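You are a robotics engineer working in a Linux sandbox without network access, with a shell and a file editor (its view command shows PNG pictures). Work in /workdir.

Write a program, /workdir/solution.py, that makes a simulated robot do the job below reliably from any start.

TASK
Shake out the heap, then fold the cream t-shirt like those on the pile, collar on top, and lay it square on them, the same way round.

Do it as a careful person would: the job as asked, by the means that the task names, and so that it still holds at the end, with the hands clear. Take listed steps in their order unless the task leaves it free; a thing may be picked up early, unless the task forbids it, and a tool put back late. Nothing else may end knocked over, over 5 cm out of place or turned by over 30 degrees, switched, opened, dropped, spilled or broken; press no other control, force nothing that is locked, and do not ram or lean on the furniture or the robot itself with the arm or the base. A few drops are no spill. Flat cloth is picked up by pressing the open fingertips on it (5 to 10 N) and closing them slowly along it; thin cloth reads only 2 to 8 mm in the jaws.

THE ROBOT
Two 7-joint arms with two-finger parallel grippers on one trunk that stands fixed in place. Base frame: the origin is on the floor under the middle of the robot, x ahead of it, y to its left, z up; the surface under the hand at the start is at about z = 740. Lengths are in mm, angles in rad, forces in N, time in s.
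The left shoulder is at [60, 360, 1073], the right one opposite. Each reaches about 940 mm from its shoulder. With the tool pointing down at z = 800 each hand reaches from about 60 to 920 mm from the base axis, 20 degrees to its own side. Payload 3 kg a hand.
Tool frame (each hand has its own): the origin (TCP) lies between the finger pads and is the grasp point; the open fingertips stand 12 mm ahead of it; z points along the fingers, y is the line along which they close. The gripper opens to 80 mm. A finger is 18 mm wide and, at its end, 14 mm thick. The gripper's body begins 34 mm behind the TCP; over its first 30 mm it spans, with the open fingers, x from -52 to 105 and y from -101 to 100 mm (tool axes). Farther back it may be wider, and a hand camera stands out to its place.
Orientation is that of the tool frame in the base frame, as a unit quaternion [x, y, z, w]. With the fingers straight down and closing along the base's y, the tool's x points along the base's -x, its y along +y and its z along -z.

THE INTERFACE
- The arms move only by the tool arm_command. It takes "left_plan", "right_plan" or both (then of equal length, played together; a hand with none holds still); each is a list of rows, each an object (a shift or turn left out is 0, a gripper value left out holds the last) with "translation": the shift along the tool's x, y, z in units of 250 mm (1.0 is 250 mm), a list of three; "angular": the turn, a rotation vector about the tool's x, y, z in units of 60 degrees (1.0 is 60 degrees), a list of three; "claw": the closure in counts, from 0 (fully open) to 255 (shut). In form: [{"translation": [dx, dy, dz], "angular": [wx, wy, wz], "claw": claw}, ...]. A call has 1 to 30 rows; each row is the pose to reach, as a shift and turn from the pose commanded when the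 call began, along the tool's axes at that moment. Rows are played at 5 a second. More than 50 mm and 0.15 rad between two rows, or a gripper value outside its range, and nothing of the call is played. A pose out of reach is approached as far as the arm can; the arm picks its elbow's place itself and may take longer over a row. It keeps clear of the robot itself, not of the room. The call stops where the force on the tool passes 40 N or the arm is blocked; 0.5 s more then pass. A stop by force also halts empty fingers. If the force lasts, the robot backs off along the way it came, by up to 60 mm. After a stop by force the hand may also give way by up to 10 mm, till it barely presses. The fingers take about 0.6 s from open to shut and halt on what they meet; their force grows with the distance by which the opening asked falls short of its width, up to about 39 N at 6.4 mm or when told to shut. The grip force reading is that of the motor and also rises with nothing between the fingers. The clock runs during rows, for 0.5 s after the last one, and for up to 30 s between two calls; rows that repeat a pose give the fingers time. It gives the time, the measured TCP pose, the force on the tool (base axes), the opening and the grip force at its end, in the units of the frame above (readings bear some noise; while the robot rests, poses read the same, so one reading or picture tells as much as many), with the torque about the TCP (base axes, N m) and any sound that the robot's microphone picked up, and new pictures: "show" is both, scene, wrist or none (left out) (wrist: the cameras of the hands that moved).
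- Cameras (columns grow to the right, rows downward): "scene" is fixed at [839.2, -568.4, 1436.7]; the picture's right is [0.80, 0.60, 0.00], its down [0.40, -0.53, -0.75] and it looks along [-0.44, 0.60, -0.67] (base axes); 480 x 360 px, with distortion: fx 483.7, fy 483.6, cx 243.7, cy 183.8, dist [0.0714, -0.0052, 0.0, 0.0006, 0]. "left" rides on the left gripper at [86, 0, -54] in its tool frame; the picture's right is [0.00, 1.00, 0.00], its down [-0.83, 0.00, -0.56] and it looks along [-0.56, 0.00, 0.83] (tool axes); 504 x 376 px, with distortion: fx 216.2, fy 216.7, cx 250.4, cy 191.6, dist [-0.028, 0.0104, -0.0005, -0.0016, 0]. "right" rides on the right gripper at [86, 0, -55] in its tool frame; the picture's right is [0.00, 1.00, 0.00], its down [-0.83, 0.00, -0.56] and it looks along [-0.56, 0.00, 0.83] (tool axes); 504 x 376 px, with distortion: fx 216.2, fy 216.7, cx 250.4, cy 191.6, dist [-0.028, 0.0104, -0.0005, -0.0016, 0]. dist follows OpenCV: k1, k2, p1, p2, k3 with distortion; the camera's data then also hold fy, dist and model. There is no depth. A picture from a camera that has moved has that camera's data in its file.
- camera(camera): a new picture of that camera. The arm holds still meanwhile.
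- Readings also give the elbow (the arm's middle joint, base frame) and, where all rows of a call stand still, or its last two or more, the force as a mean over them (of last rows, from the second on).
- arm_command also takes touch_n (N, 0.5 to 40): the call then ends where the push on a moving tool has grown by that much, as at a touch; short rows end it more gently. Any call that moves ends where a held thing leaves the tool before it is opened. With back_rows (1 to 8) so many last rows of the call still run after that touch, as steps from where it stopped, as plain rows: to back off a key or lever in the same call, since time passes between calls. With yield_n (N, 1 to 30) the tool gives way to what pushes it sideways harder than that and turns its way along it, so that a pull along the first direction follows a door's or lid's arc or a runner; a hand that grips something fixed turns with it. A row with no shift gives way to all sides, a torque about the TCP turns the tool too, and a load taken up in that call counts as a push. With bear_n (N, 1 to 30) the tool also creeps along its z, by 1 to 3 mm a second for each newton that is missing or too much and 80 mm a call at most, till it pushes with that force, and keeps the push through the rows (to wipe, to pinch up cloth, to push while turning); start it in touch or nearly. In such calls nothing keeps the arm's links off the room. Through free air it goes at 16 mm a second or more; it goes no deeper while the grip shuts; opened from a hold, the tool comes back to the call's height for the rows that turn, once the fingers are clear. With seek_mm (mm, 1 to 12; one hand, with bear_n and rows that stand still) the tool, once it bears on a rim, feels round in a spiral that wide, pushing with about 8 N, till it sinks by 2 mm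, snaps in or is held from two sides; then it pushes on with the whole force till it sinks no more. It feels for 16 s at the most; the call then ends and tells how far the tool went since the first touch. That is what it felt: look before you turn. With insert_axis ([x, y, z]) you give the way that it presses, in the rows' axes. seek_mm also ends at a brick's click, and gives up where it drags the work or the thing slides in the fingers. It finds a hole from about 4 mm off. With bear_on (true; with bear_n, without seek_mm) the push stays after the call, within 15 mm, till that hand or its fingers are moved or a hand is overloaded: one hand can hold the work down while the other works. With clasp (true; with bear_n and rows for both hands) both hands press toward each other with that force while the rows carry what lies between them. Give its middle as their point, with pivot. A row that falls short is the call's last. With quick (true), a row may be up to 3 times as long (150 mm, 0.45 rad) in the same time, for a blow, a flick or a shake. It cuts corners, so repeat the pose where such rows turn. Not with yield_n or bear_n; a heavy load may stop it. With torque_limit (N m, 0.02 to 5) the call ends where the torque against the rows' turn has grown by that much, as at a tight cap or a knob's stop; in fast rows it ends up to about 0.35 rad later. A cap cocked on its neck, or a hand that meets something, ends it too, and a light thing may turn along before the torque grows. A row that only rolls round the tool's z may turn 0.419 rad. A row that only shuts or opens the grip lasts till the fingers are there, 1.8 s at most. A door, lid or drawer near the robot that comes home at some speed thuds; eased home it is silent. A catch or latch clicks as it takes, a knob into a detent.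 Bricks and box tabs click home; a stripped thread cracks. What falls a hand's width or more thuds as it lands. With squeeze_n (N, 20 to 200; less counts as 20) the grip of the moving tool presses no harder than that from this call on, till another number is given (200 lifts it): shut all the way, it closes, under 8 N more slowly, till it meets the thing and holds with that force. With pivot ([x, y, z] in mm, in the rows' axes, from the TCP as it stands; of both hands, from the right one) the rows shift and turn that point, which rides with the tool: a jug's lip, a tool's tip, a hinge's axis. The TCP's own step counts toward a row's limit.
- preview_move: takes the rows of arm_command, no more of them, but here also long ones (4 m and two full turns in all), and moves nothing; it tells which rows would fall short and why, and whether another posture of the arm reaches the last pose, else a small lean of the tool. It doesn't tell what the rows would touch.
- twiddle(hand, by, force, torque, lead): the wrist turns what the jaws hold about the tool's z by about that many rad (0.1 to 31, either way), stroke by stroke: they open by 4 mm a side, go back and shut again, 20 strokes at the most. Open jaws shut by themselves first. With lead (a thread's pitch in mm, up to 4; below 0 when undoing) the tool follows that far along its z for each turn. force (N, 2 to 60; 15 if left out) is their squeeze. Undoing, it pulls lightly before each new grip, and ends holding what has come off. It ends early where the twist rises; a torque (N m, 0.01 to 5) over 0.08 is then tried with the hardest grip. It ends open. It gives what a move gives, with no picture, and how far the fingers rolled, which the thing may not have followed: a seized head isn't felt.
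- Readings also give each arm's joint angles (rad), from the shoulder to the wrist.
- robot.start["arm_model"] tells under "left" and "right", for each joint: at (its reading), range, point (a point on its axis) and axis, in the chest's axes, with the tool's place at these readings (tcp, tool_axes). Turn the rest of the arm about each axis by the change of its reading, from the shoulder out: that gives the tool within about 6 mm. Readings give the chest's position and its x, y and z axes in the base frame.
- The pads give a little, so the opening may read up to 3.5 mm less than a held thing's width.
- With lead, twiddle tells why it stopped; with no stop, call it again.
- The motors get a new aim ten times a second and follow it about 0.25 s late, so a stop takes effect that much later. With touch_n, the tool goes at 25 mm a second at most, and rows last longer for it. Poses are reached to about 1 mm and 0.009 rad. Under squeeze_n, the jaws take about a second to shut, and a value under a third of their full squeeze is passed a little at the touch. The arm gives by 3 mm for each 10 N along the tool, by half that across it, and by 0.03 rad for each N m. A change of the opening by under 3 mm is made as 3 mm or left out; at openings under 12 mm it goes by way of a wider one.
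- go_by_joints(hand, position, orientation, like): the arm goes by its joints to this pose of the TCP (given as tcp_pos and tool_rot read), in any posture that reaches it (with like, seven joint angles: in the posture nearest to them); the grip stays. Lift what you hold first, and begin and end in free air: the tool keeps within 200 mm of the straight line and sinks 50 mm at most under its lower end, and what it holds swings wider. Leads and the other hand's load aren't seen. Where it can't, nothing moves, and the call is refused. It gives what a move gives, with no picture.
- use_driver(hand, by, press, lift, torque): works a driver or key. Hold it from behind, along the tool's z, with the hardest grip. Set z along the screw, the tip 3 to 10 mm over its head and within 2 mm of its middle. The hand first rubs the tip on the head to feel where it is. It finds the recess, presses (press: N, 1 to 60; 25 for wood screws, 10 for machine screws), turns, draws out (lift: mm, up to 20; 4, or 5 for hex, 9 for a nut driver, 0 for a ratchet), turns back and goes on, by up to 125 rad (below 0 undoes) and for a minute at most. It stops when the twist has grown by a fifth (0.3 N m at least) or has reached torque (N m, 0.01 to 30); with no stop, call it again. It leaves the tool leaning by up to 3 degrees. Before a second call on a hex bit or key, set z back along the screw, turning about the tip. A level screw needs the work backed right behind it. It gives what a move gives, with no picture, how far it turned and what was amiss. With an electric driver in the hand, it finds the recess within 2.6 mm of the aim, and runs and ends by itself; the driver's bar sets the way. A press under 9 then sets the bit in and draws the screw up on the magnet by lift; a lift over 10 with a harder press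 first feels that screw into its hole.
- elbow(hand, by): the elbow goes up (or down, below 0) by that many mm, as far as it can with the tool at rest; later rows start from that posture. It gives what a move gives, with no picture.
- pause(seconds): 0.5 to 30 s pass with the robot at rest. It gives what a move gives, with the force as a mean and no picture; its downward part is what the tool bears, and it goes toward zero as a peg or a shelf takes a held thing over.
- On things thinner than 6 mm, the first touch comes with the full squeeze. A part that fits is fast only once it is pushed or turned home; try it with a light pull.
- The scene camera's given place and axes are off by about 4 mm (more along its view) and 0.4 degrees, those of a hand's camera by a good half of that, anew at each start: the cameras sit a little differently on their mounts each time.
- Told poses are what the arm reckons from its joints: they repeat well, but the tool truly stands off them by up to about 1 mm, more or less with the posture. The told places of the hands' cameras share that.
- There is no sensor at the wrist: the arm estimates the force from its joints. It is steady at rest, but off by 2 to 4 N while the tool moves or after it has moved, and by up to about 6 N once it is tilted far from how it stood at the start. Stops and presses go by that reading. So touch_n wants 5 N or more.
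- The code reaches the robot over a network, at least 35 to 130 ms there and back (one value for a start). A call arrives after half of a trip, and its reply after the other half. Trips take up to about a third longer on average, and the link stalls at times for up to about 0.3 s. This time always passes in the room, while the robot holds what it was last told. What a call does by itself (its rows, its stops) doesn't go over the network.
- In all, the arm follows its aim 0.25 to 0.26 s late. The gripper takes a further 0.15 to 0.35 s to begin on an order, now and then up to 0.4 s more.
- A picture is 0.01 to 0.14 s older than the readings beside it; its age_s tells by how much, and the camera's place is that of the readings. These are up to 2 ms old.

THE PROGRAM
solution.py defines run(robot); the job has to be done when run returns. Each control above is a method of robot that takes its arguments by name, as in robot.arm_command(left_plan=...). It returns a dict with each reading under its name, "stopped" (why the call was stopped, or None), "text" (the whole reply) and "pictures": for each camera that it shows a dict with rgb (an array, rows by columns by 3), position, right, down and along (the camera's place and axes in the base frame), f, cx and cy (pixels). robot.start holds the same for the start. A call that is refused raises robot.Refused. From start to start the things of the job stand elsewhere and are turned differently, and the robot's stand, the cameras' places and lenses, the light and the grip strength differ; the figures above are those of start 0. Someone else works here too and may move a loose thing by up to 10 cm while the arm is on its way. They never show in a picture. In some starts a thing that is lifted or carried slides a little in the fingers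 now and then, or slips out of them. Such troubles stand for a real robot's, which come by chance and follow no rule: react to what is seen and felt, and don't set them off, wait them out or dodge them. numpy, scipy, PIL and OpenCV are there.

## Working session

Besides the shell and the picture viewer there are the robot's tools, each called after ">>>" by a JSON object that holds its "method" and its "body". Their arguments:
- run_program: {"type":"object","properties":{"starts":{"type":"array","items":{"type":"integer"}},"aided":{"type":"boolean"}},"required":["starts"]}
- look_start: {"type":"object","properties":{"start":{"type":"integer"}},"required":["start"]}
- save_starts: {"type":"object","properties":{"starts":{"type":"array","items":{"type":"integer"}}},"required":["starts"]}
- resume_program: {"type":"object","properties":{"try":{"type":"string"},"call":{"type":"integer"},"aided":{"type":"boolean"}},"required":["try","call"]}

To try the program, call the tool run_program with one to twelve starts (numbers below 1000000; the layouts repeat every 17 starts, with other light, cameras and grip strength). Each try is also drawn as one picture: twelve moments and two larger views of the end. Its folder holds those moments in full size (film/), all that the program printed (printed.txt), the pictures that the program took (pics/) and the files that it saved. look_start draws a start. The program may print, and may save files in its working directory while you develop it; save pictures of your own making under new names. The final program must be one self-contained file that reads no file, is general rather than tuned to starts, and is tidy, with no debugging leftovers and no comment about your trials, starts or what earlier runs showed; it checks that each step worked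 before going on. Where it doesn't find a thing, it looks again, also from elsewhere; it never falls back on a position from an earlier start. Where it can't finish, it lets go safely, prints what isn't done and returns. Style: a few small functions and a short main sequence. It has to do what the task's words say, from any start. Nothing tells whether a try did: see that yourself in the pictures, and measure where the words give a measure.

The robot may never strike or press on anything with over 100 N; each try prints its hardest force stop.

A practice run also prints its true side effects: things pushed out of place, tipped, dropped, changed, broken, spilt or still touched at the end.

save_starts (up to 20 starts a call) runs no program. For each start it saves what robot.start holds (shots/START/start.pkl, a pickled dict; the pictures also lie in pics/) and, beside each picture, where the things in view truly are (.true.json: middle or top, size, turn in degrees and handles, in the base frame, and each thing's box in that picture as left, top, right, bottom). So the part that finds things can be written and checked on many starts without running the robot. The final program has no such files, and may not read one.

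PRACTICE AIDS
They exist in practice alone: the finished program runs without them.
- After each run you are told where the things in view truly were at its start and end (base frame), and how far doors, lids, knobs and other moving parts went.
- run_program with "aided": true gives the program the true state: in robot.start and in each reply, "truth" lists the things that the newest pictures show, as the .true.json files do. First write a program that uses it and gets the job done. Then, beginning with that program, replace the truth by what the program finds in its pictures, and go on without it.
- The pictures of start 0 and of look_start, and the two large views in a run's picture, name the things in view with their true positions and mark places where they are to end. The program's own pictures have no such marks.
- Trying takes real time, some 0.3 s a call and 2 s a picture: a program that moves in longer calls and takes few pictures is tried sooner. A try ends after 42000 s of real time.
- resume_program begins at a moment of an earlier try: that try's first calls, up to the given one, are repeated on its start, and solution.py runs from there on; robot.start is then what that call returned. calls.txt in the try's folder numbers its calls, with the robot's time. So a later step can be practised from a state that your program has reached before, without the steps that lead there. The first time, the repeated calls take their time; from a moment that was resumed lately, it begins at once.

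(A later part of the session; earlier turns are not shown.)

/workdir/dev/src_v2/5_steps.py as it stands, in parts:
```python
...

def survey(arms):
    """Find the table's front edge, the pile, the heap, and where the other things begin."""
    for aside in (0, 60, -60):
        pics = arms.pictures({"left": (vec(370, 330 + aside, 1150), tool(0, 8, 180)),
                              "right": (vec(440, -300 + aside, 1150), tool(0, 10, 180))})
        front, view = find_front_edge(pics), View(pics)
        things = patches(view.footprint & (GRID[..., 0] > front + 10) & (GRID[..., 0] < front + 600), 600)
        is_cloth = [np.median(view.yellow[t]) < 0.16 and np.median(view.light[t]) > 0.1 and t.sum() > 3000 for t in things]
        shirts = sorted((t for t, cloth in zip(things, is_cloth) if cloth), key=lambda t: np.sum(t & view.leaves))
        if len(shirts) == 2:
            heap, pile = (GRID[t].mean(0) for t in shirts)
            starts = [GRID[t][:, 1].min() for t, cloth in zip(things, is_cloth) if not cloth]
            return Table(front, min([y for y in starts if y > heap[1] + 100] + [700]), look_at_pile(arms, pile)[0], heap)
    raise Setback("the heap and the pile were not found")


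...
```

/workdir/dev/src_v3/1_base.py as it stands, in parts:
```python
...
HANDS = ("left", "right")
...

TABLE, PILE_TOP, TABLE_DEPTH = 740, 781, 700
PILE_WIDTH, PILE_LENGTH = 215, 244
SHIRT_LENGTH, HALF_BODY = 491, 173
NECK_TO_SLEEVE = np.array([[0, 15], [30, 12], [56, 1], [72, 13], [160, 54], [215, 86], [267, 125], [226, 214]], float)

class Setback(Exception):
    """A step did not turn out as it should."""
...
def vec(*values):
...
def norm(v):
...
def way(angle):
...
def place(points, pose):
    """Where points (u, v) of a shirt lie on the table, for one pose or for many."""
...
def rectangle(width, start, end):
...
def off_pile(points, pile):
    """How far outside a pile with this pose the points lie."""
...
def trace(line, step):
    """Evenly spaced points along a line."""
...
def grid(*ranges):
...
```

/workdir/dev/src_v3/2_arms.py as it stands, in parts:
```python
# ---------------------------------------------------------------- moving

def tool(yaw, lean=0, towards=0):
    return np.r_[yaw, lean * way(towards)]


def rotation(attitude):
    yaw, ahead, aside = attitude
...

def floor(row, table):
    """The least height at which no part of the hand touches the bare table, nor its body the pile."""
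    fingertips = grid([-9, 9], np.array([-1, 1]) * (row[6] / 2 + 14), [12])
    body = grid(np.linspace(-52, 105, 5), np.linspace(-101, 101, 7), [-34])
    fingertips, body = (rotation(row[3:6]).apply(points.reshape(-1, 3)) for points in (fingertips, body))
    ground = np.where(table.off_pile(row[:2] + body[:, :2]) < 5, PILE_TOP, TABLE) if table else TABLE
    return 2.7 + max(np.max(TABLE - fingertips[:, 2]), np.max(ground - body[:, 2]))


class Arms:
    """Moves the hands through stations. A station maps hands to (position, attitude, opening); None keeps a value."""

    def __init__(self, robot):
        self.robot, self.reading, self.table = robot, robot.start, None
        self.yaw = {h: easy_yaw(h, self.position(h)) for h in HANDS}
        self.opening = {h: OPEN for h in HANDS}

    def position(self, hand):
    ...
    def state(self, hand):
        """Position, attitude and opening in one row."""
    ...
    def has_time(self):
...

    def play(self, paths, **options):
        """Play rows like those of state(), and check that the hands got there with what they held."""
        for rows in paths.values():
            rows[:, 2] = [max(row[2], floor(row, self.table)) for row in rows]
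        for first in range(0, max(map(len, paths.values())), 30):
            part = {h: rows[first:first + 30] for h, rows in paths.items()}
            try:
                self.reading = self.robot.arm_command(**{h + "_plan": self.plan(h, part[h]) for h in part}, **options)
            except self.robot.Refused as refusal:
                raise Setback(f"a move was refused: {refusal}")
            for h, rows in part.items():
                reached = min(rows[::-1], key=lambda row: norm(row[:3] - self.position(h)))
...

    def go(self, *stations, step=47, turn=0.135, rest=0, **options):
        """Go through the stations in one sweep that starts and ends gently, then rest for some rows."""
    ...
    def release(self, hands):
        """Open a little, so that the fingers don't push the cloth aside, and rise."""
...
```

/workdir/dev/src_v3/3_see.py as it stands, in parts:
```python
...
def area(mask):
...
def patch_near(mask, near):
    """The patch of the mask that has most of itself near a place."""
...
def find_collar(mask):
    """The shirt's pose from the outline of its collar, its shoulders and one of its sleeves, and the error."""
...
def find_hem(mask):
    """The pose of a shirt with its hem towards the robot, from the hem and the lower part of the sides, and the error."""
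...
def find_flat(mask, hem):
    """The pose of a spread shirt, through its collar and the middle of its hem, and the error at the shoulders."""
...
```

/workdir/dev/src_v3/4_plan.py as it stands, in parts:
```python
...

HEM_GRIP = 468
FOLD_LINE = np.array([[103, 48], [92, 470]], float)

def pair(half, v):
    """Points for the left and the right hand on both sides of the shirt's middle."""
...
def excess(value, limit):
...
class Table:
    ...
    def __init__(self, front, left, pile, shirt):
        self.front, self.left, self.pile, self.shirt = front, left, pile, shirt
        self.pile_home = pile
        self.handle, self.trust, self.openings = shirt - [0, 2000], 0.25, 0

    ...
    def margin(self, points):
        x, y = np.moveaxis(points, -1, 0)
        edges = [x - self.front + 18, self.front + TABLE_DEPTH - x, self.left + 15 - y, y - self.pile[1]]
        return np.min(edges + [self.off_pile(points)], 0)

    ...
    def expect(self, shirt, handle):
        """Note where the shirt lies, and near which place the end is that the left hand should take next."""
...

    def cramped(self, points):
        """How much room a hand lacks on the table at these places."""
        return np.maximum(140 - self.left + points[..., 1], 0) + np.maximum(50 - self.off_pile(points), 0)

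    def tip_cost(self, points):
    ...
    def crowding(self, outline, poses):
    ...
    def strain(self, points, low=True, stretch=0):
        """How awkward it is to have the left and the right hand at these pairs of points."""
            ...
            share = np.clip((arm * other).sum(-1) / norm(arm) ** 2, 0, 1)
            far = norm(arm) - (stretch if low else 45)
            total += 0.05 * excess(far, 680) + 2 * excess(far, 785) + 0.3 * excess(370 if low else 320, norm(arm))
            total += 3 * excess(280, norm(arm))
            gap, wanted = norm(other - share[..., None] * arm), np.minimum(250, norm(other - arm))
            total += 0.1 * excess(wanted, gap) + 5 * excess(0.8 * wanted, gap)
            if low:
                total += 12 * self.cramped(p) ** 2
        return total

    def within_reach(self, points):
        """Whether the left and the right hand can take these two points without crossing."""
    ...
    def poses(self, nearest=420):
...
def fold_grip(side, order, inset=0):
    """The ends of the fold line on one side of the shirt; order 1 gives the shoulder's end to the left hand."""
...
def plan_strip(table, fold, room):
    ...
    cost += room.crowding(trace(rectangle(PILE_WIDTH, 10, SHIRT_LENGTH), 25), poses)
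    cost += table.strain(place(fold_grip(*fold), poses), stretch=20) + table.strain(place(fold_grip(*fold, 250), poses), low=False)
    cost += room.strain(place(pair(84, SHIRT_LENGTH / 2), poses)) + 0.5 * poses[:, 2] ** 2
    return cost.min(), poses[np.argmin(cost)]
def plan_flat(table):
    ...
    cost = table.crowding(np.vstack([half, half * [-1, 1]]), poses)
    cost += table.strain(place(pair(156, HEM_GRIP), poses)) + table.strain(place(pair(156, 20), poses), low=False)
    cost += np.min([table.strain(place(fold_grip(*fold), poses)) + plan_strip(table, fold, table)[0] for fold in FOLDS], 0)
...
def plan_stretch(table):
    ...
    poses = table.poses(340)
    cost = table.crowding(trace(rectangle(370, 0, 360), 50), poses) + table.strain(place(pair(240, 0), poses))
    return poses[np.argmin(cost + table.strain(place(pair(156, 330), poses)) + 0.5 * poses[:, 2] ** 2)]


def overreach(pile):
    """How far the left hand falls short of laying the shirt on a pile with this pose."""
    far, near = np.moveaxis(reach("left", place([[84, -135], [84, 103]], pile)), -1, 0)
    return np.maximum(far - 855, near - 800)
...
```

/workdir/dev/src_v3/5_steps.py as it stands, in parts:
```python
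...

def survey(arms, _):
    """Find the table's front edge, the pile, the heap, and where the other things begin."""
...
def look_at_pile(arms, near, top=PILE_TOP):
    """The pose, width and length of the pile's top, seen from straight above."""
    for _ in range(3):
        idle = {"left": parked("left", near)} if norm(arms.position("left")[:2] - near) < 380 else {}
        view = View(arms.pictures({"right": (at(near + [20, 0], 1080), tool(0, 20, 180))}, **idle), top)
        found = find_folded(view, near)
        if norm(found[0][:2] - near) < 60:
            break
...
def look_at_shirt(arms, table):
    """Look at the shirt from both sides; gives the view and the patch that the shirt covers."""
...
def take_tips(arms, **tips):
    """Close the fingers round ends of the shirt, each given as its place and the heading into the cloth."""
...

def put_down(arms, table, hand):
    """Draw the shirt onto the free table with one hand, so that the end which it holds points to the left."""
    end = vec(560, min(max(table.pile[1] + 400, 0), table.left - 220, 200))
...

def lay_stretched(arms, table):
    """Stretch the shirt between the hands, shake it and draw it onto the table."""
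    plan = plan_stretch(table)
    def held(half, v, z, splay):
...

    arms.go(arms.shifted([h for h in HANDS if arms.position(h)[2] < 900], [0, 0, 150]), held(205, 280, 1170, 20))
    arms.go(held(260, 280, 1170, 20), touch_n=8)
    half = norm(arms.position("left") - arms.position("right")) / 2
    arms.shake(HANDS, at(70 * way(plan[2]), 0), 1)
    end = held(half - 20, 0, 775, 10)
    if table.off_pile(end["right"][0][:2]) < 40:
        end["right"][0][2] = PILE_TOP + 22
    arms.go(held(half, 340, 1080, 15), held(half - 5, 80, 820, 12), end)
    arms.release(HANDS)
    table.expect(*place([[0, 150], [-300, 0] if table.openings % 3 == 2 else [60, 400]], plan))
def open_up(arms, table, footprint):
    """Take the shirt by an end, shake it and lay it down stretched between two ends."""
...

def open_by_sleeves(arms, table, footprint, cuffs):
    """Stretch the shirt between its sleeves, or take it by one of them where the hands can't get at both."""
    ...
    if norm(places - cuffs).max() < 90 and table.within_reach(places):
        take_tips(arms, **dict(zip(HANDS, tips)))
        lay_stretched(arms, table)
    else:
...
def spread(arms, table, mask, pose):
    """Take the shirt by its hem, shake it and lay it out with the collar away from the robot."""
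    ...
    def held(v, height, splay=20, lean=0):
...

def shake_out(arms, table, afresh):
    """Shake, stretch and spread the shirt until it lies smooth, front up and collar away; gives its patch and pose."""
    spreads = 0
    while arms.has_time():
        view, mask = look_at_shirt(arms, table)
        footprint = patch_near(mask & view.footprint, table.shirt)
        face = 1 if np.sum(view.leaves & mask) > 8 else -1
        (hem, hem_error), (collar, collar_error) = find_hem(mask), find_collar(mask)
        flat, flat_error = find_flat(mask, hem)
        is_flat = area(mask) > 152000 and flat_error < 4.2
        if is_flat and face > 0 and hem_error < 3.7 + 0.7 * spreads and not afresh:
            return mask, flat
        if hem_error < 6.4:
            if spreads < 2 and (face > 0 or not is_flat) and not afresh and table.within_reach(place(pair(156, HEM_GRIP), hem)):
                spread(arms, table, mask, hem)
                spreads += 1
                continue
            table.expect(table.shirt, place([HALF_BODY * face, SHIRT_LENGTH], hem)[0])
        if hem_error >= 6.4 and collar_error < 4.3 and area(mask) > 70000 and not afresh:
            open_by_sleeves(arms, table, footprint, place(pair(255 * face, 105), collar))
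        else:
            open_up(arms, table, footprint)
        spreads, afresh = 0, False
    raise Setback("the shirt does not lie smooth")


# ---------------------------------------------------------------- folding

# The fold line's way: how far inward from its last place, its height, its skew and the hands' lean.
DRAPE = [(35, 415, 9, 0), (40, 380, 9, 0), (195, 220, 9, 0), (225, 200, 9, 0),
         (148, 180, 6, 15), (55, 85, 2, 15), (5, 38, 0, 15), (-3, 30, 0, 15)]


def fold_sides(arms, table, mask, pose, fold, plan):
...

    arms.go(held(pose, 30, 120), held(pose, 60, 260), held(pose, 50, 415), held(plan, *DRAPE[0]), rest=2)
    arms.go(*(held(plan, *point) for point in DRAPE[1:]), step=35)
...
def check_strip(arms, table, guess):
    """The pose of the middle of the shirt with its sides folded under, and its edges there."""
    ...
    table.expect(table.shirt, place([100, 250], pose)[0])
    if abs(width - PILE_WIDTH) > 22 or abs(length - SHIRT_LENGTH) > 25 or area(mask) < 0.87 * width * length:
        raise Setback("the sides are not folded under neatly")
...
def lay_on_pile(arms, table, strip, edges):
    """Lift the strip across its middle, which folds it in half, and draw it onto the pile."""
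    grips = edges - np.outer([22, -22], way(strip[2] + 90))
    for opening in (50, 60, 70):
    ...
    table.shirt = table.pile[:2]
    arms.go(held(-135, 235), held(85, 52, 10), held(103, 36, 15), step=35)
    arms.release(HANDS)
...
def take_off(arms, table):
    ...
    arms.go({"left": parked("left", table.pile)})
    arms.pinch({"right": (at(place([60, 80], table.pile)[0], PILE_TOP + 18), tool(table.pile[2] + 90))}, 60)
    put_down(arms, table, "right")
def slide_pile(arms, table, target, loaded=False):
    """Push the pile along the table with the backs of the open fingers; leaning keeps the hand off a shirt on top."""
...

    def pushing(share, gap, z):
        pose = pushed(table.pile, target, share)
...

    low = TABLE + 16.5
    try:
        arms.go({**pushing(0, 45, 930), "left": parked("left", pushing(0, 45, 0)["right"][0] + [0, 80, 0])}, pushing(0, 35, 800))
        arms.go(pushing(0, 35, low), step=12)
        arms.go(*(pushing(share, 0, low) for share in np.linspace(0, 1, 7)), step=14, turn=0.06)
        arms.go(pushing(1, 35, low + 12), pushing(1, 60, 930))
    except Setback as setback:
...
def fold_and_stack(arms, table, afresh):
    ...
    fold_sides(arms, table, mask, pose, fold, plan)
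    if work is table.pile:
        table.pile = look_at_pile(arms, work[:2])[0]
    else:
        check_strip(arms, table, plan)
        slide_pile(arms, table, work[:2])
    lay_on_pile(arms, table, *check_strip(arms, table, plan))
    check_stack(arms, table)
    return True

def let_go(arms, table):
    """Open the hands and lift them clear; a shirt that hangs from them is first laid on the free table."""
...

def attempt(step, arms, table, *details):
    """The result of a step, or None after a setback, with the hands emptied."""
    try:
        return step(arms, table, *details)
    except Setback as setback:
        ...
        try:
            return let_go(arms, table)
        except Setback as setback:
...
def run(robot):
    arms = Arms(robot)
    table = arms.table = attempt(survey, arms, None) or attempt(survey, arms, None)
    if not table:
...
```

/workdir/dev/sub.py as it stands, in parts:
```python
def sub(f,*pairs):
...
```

View /tmp/a.png

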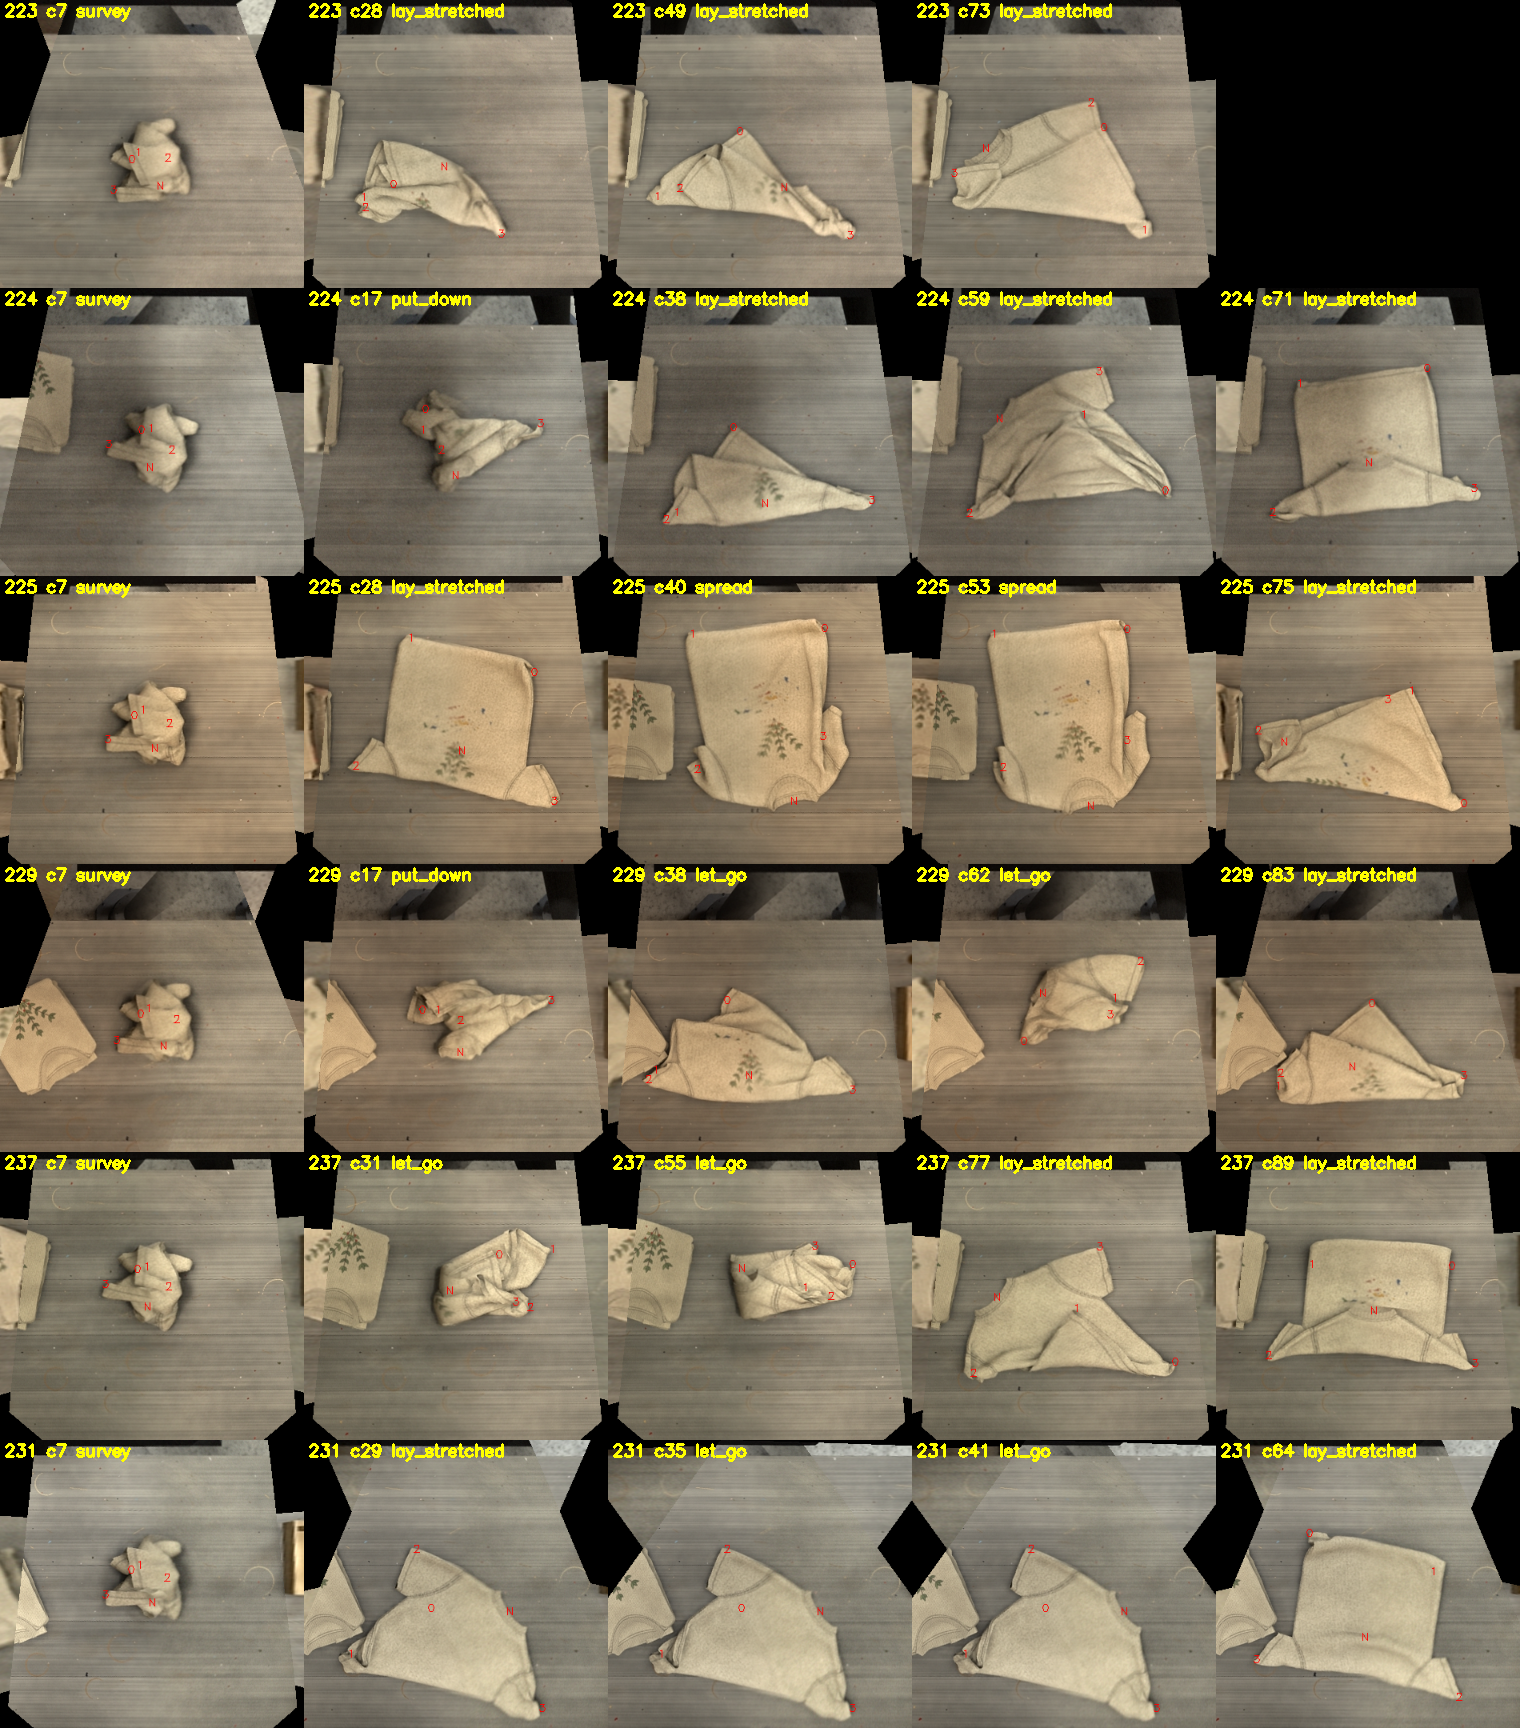

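```bash
cd /workdir && cat > /tmp/edit4.py <<'E'
exec(open('/workdir/dev/sub.py').read())
sub('src/1_base.py',
('SHIRT_LENGTH, HALF_BODY = 491, 173\n','SHIRT_LENGTH, HALF_BODY, STRIP_WIDTH = 491, 173, 192\n'))

s=open('src/2_arms.py').read()
a=s.index('def floor(row, table):'); b=s.index('class Arms:')
s=s[:a]+'''def hull(row):
    """Points on the fingertips and round the body of a hand whose position, attitude and opening this row gives."""
    fingertips = grid([-9, 9], np.array([-1, 1]) * (row[6] / 2 + 14), [12]).reshape(-1, 3)
    return row[:3] + rotation(row[3:6]).apply(np.vstack([fingertips, HAND_BODY]))


'''+s[b:]
s=s.replace('''# ---------------------------------------------------------------- moving

''','''# ---------------------------------------------------------------- moving

HAND_OUTLINE = [[-52, -101], [40, -101], [105, -45], [105, 45], [40, 101], [-52, 101], [-52, -101]]
HAND_BODY = np.array([[x, y, z] for x, y in trace(HAND_OUTLINE, 15) for z in (-34, -64)])


''')
s=s.replace('''    def play(self, paths, **options):
        """Play rows like those of state(), and check that the hands got there with what they held."""
        for rows in paths.values():
            rows[:, 2] = [max(row[2], floor(row, self.table)) for row in rows]
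''','''    def cleared(self, paths, pushing, longest):
        """The rows, shifted clear of the surroundings, and divided where that makes a step too long."""
        routes = {h: np.vstack([self.state(h), rows]) for h, rows in paths.items()}
        if self.table:
            for route in routes.values():
                route[1:, :3] += [self.table.way_out(hull(row), pushing) for row in route[1:]]
        parts = 1 + int(max(norm(np.diff(route[:, :3], axis=0)).max() for route in routes.values()) / longest)
        return {h: np.linspace(r[:-1], r[1:], parts + 1, axis=1)[:, 1:].reshape(-1, 7) for h, r in routes.items()}

    def play(self, paths, pushing=False, **options):
        """Play rows like those of state(), and check that the hands got there with what they held."""
        paths = self.cleared(paths, pushing, 149 if "quick" in options else 49.5)
''')
open('src/2_arms.py','w').write(s)

sub('src/4_plan.py',
('HEM_GRIP = 468\nFOLD_LINE = np.array([[103, 48], [92, 470]], float)','HEM_GRIP, STRIP_GRIP = 468, 78\nFOLD_LINE = np.array([[92, 42], [88, 470]], float)'),
('''        self.pile_home = pile
''','''        self.wall, self.pile_home = front + TABLE_DEPTH, None
'''),
('self.front + TABLE_DEPTH - x, self.left','self.wall - x, self.left'),
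('''    def cramped(self, points):
        """How much room a hand lacks on the table at these places."""
        return np.maximum(140 - self.left + points[..., 1], 0) + np.maximum(50 - self.off_pile(points), 0)
''','''    def way_out(self, points, pushing):
        """The shift that takes points clear of the wall, the other things, the table and, unless pushing it, the pile."""
        x, y, z = points.T
        ground = TABLE if pushing else np.interp(self.off_pile(points[:, :2]), [8, 24], [PILE_TOP, TABLE])
        room = [self.wall - x, self.left - 5 + 2 * np.maximum(z - OTHER_THINGS_TOP, 0) - y, z - ground - 2.7]
        return np.minimum(np.min(room, 1), 0) * [1, 1, -1]

    def cramped(self, points, low=True):
        """How much room a hand lacks at these places, on the table or high above it."""
        x, y = np.moveaxis(points, -1, 0)
        lacks = [x + 115 - self.wall, y + 140 - self.left, 68 - self.off_pile(points)] if low else [x + 100 - self.wall]
        return np.maximum(lacks, 0).sum(0)
'''),
('''            total += 3 * excess(280, norm(arm))
''','''            total += 3 * excess(280, norm(arm)) + 12 * self.cramped(p, low) ** 2
'''),
('''            if low:
                total += 12 * self.cramped(p) ** 2
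''',''),
('fold_grip(*fold, 250)','fold_grip(*fold, 230)'),
('room.strain(place(pair(84, SHIRT_LENGTH / 2), poses))','room.strain(place(pair(STRIP_GRIP, SHIRT_LENGTH / 2), poses))'),
('table.strain(place(pair(156, 20), poses), low=False)','table.strain(place(pair(156, 0), poses), low=False)'),
('far = norm(arm) - (stretch if low else 45)','far = norm(arm) - (stretch if low else 60)'),
('''    cost = table.crowding(trace(rectangle(370, 0, 360), 50), poses) + table.strain(place(pair(240, 0), poses))
    return poses[np.argmin(cost + table.strain(place(pair(156, 330), poses)) + 0.5 * poses[:, 2] ** 2)]
''','''    cost = table.crowding(trace(rectangle(370, 0, 390), 50), poses) + table.strain(place(pair(245, -10), poses))
    cost += table.strain(place(pair(260, 400), poses), low=False) + table.strain(place(pair(156, 360), poses))
    return poses[np.argmin(cost + 0.5 * poses[:, 2] ** 2)]
'''),
('place([[84, -135], [84, 103]], pile)','place([[STRIP_GRIP, -135], [STRIP_GRIP, 99]], pile)'))
sub('src/1_base.py',('TABLE, PILE_TOP, TABLE_DEPTH = 740, 781, 700','TABLE, PILE_TOP, OTHER_THINGS_TOP, TABLE_DEPTH = 740, 781, 860, 700'))

sub('src/5_steps.py',
('def survey(arms, _):','def survey(arms):'),
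('''def lay_stretched(arms, table):
    """Stretch the shirt between the hands, shake it and draw it onto the table."""''','''def lay_stretched(arms, table, span=520):
    """Stretch the shirt between the hands until it is taut or spans so much, shake it and draw it onto the table."""'''),
('held(205, 280, 1170, 20))\n    arms.go(held(260, 280, 1170, 20), touch_n=8)','held(span / 2 - 55, 280, 1175, 20))\n    arms.go(held(span / 2, 280, 1175, 20), touch_n=8)'),
('''    end = held(half - 20, 0, 775, 10)
    if table.off_pile(end["right"][0][:2]) < 40:
        end["right"][0][2] = PILE_TOP + 22
    arms.go(held(half, 340, 1080, 15), held(half - 5, 80, 820, 12), end)
''','''    arms.go(held(half, 400, 1175, 15), held(half, 385, 1125, 15), held(half - 5, 80, 835, 12), held(half - 20, 0, 775, 10))
'''),
('def open_by_sleeves(arms, table, footprint, cuffs):','def open_by_sleeves(arms, table, footprint, cuffs, span):'),
('''        take_tips(arms, **dict(zip(HANDS, tips)))
        lay_stretched(arms, table)''','''        take_tips(arms, **dict(zip(HANDS, tips)))
        lay_stretched(arms, table, span)'''),
('''DRAPE = [(35, 415, 9, 0), (40, 380, 9, 0), (195, 220, 9, 0), (225, 200, 9, 0),
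         (148, 180, 6, 15), (55, 85, 2, 15), (5, 38, 0, 15), (-3, 30, 0, 15)]''','''DRAPE = [(4, 405, 7, 0), (9, 370, 7, 0), (176, 198, 7, 0), (206, 178, 7, 0),
         (135, 162, 5, 15), (50, 77, 2, 15), (5, 38, 0, 15), (-3, 30, 0, 15)]'''),
('held(pose, 50, 415)','held(pose, 50, 405)'),
('abs(width - PILE_WIDTH) > 22 or abs(length - SHIRT_LENGTH) > 25 or area(mask) < 0.87 * width * length','abs(width - STRIP_WIDTH) > 18 or abs(length - SHIRT_LENGTH) > 22 or area(mask) < 0.88 * width * length'),
('np.outer([22, -22], way(strip[2] + 90))','np.outer([20, -20], way(strip[2] + 90))'),
('held(85, 52, 10), held(103, 36, 15)','held(81, 52, 10), held(99, 36, 15)'),
('PILE_TOP + 18), tool','PILE_TOP + 30), tool'),
('''    low = TABLE + 16.5
    try:''','''    low = TABLE + 16.5
    if table.pile_home is None:
        table.pile_home = table.pile[:2]
    try:'''),
('step=14, turn=0.06)\n        arms.go(pushing(1, 35, low + 12), pushing(1, 60, 930))','step=14, turn=0.06, pushing=True)\n        arms.go(pushing(1, 35, low + 12), pushing(1, 60, 930), pushing=True)'),
('''    for _ in range(3):
        if norm(table.pile[:2] - table.pile_home[:2]) > 25:
            slide_pile(arms, table, table.pile_home[:2], loaded)
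    if norm(table.pile[:2] - table.pile_home[:2]) > 40:
''','''    """Push the pile back if it has been slid away."""
    if table.pile_home is None:
        return
    for _ in range(3):
        if norm(table.pile[:2] - table.pile_home) > 25:
            slide_pile(arms, table, table.pile_home, loaded)
    if norm(table.pile[:2] - table.pile_home) > 40:
'''),
('''    if work is table.pile:
        table.pile = look_at_pile(arms, work[:2])[0]
    else:
        check_strip(arms, table, plan)
        slide_pile(arms, table, work[:2])
    lay_on_pile(arms, table, *check_strip(arms, table, plan))
''','''    strip = check_strip(arms, table, plan)
    table.pile = look_at_pile(arms, table.pile[:2])[0]
    for _ in range(2):
        if overreach(table.pile) > max(overreach(work), 0) + 20:
            slide_pile(arms, table, work[:2])
            strip = check_strip(arms, table, plan)
    lay_on_pile(arms, table, *strip)
'''),
('''def let_go(arms, table):''','''def let_go(arms):'''),
('put_down(arms, table, hand)\n    arms.release(HANDS)','put_down(arms, arms.table, hand)\n    arms.release(HANDS)'),
('def attempt(step, arms, table, *details):','def attempt(step, arms, *details):'),
('return step(arms, table, *details)','return step(arms, *details)'),
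('return let_go(arms, table)','return let_go(arms)'),
('attempt(survey, arms, None) or attempt(survey, arms, None)','attempt(survey, arms) or attempt(survey, arms)'))
s=open('src/5_steps.py').read()
s=s.replace('def pushing(share','def beside(share').replace('pushing(0,','beside(0,').replace('pushing(1,','beside(1,').replace('pushing(share,','beside(share,')
a=s.index('def shake_out('); b=s.index('# ---------------------------------------------------------------- folding')
s=s[:a]+'''def shake_out(arms, table, afresh):
    """Shake, stretch and spread the shirt until it lies smooth, front up and collar away; gives its patch and pose."""
    spreads, just_spread = 0, False
    while arms.has_time():
        view, mask = look_at_shirt(arms, table)
        footprint = patch_near(mask & view.footprint, table.shirt)
        face = 1 if np.sum(view.leaves & mask) > 8 else -1
        (hem, hem_error), (collar, collar_error) = find_hem(mask), find_collar(mask)
        flat, flat_error = find_flat(mask, hem)
        has_hem, has_shoulders = hem_error < 6.4, flat_error < 4.2
        is_full = area(mask) > 152000 and norm(flat[:2] - hem[:2]) < 31 + 0 * 1
        promising = has_hem and face > 0 and not afresh
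        if promising and has_shoulders and is_full and hem_error < 3.6 + 0.5 * spreads:
            return mask, flat
        promising &= spreads < 3
        if promising and has_shoulders and just_spread:
            open_by_sleeves(arms, table, footprint, place(pair(215, 100), flat), 420)
        elif promising and table.within_reach(place(pair(156, HEM_GRIP), hem)):
            spread(arms, table, mask, hem)
            spreads, just_spread = spreads + 1, True
            continue
        elif not has_hem and collar_error < 4.3 and area(mask) > 70000 and not afresh:
            open_by_sleeves(arms, table, footprint, place(pair(255 * face, 105), collar), 520)
        else:
            if has_hem:
                table.expect(table.shirt, place(vec(HALF_BODY, SHIRT_LENGTH) * [face, 1] if has_shoulders else [250 * face, 130], hem)[0])
            open_up(arms, table, footprint)
            spreads = 0
        just_spread = afresh = False
    raise Setback("the shirt does not lie smooth")


'''+s[b:]
open('src/5_steps.py','w').write(s)
E
python3 /tmp/edit4.py && python3 dev/plans.py
```

```text
0 flat [825 -83   0] hem [413, 320] 0 top [798, 754] mg 17 (1, -1) pinch [461, 811] 0 | strip [ 835 -263  -35] end [522, 817] 0 spine [747, 552] 9 mg 26 cost 2674 over 0 2.6s
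1 flat [795  54  15] hem [367, 353] 0 top [694, 798] mg 46 (1, 1) pinch [708, 457] 0 | strip [755 102  15] end [655, 478] 0 spine [498, 575] 0 mg 36 cost 402 over 1 2.6s
2 flat [815 154   5] hem [289, 438] 0 top [723, 829] mg 38 (-1, 1) pinch [781, 484] 0 | strip [805 322  35] end [775, 533] 2 spine [508, 757] 0 mg 37 cost 1413 over -52 1.5s
3 flat [ 815 -161   -5] hem [443, 287] 5 top [832, 722] mg 43 (1, -1) pinch [490, 778] 0 | strip [ 805 -281  -30] end [504, 775] 0 spine [727, 507] 0 mg 35 cost 1114 over 22 2.6s
4 flat [815 163   5] hem [287, 445] 0 top [722, 833] mg 24 (-1, 1) pinch [778, 492] 0 | strip [755 271  30] end [729, 460] 0 spine [462, 682] 0 mg 31 cost 1033 over -43 1.5s
5 flat [825  24  15] hem [410, 370] 0 top [730, 818] mg 38 (1, 1) pinch [746, 451] 0 | strip [805  48  10] end [724, 491] 1 spine [559, 590] 0 mg 36 cost 1396 over 0 2.5s
6 flat [815 174   5] hem [284, 453] 0 top [722, 838] mg 26 (-1, 1) pinch [774, 501] 0 | strip [785 378  40] end [756, 559] 4 spine [489, 784] 0 mg 35 cost 1849 over -63 1.2s
7 flat [795 151 -15] hem [329, 539] 0 top [757, 767] mg 37 (-1, -1) pinch [310, 798] 0 | strip [745  55 -20] end [311, 703] 5 spine [504, 598] 1 mg 30 cost 7229 over -117 1.2s
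8 flat [ 835 -202   -5] hem [487, 298] 14 top [868, 741] mg 13 (1, -1) pinch [535, 783] 0 | strip [ 855 -274  -25] end [539, 817] 24 spine [759, 549] 16 mg 10 cost 20599 over 42 2.1s
9 flat [795  13 -15] hem [331, 420] 0 top [779, 712] mg 35 (-1, -1) pinch [403, 732] 0 | strip [755 -23 -10] end [444, 686] 0 spine [534, 530] 0 mg 33 cost 605 over -98 1.4s
10 flat [775 303  10] hem [227, 512] 0 top [674, 881] mg 13 (-1, 1) pinch [706, 562] 0 | strip [725 423  40] end [692, 549] 9 spine [424, 772] 0 mg 34 cost 5274 over -153 1.2s
11 flat [815 150   5] hem [291, 435] 0 top [723, 827] mg 25 (-1, 1) pinch [783, 481] 0 | strip [765 234  30] end [749, 443] 0 spine [483, 667] 0 mg 49 cost 624 over -67 1.2s
12 flat [775  81  20] hem [367, 354] 0 top [657, 802] mg 37 (1, 1) pinch [676, 436] 0 | strip [755  93  15] end [658, 470] 0 spine [502, 570] 0 mg 36 cost 407 over -11 2.5s
13 flat [785  38 -20] hem [338, 472] 0 top [778, 702] mg 34 (-1, -1) pinch [351, 730] 0 | strip [755 -34 -20] end [386, 673] 0 spine [545, 547] 0 mg 40 cost 757 over -127 1.1s
14 flat [775  -3 -20] hem [333, 431] 0 top [778, 678] mg 37 (-1, -1) pinch [374, 704] 0 | strip [755 -51 -10] end [469, 676] 0 spine [548, 514] 0 mg 35 cost 472 over -18 1.3s
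15 flat [795 138 -15] hem [327, 527] 0 top [758, 761] mg 30 (-1, -1) pinch [317, 791] 0 | strip [755  66 -10] end [369, 723] 0 spine [497, 584] 7 mg 32 cost 5913 over -51 1.2s
16 flat [775  80  20] hem [367, 354] 0 top [657, 802] mg 37 (1, 1) pinch [676, 436] 0 | strip [755  92  15] end [658, 469] 0 spine [503, 570] 0 mg 36 cost 408 over 1 2.1s
```

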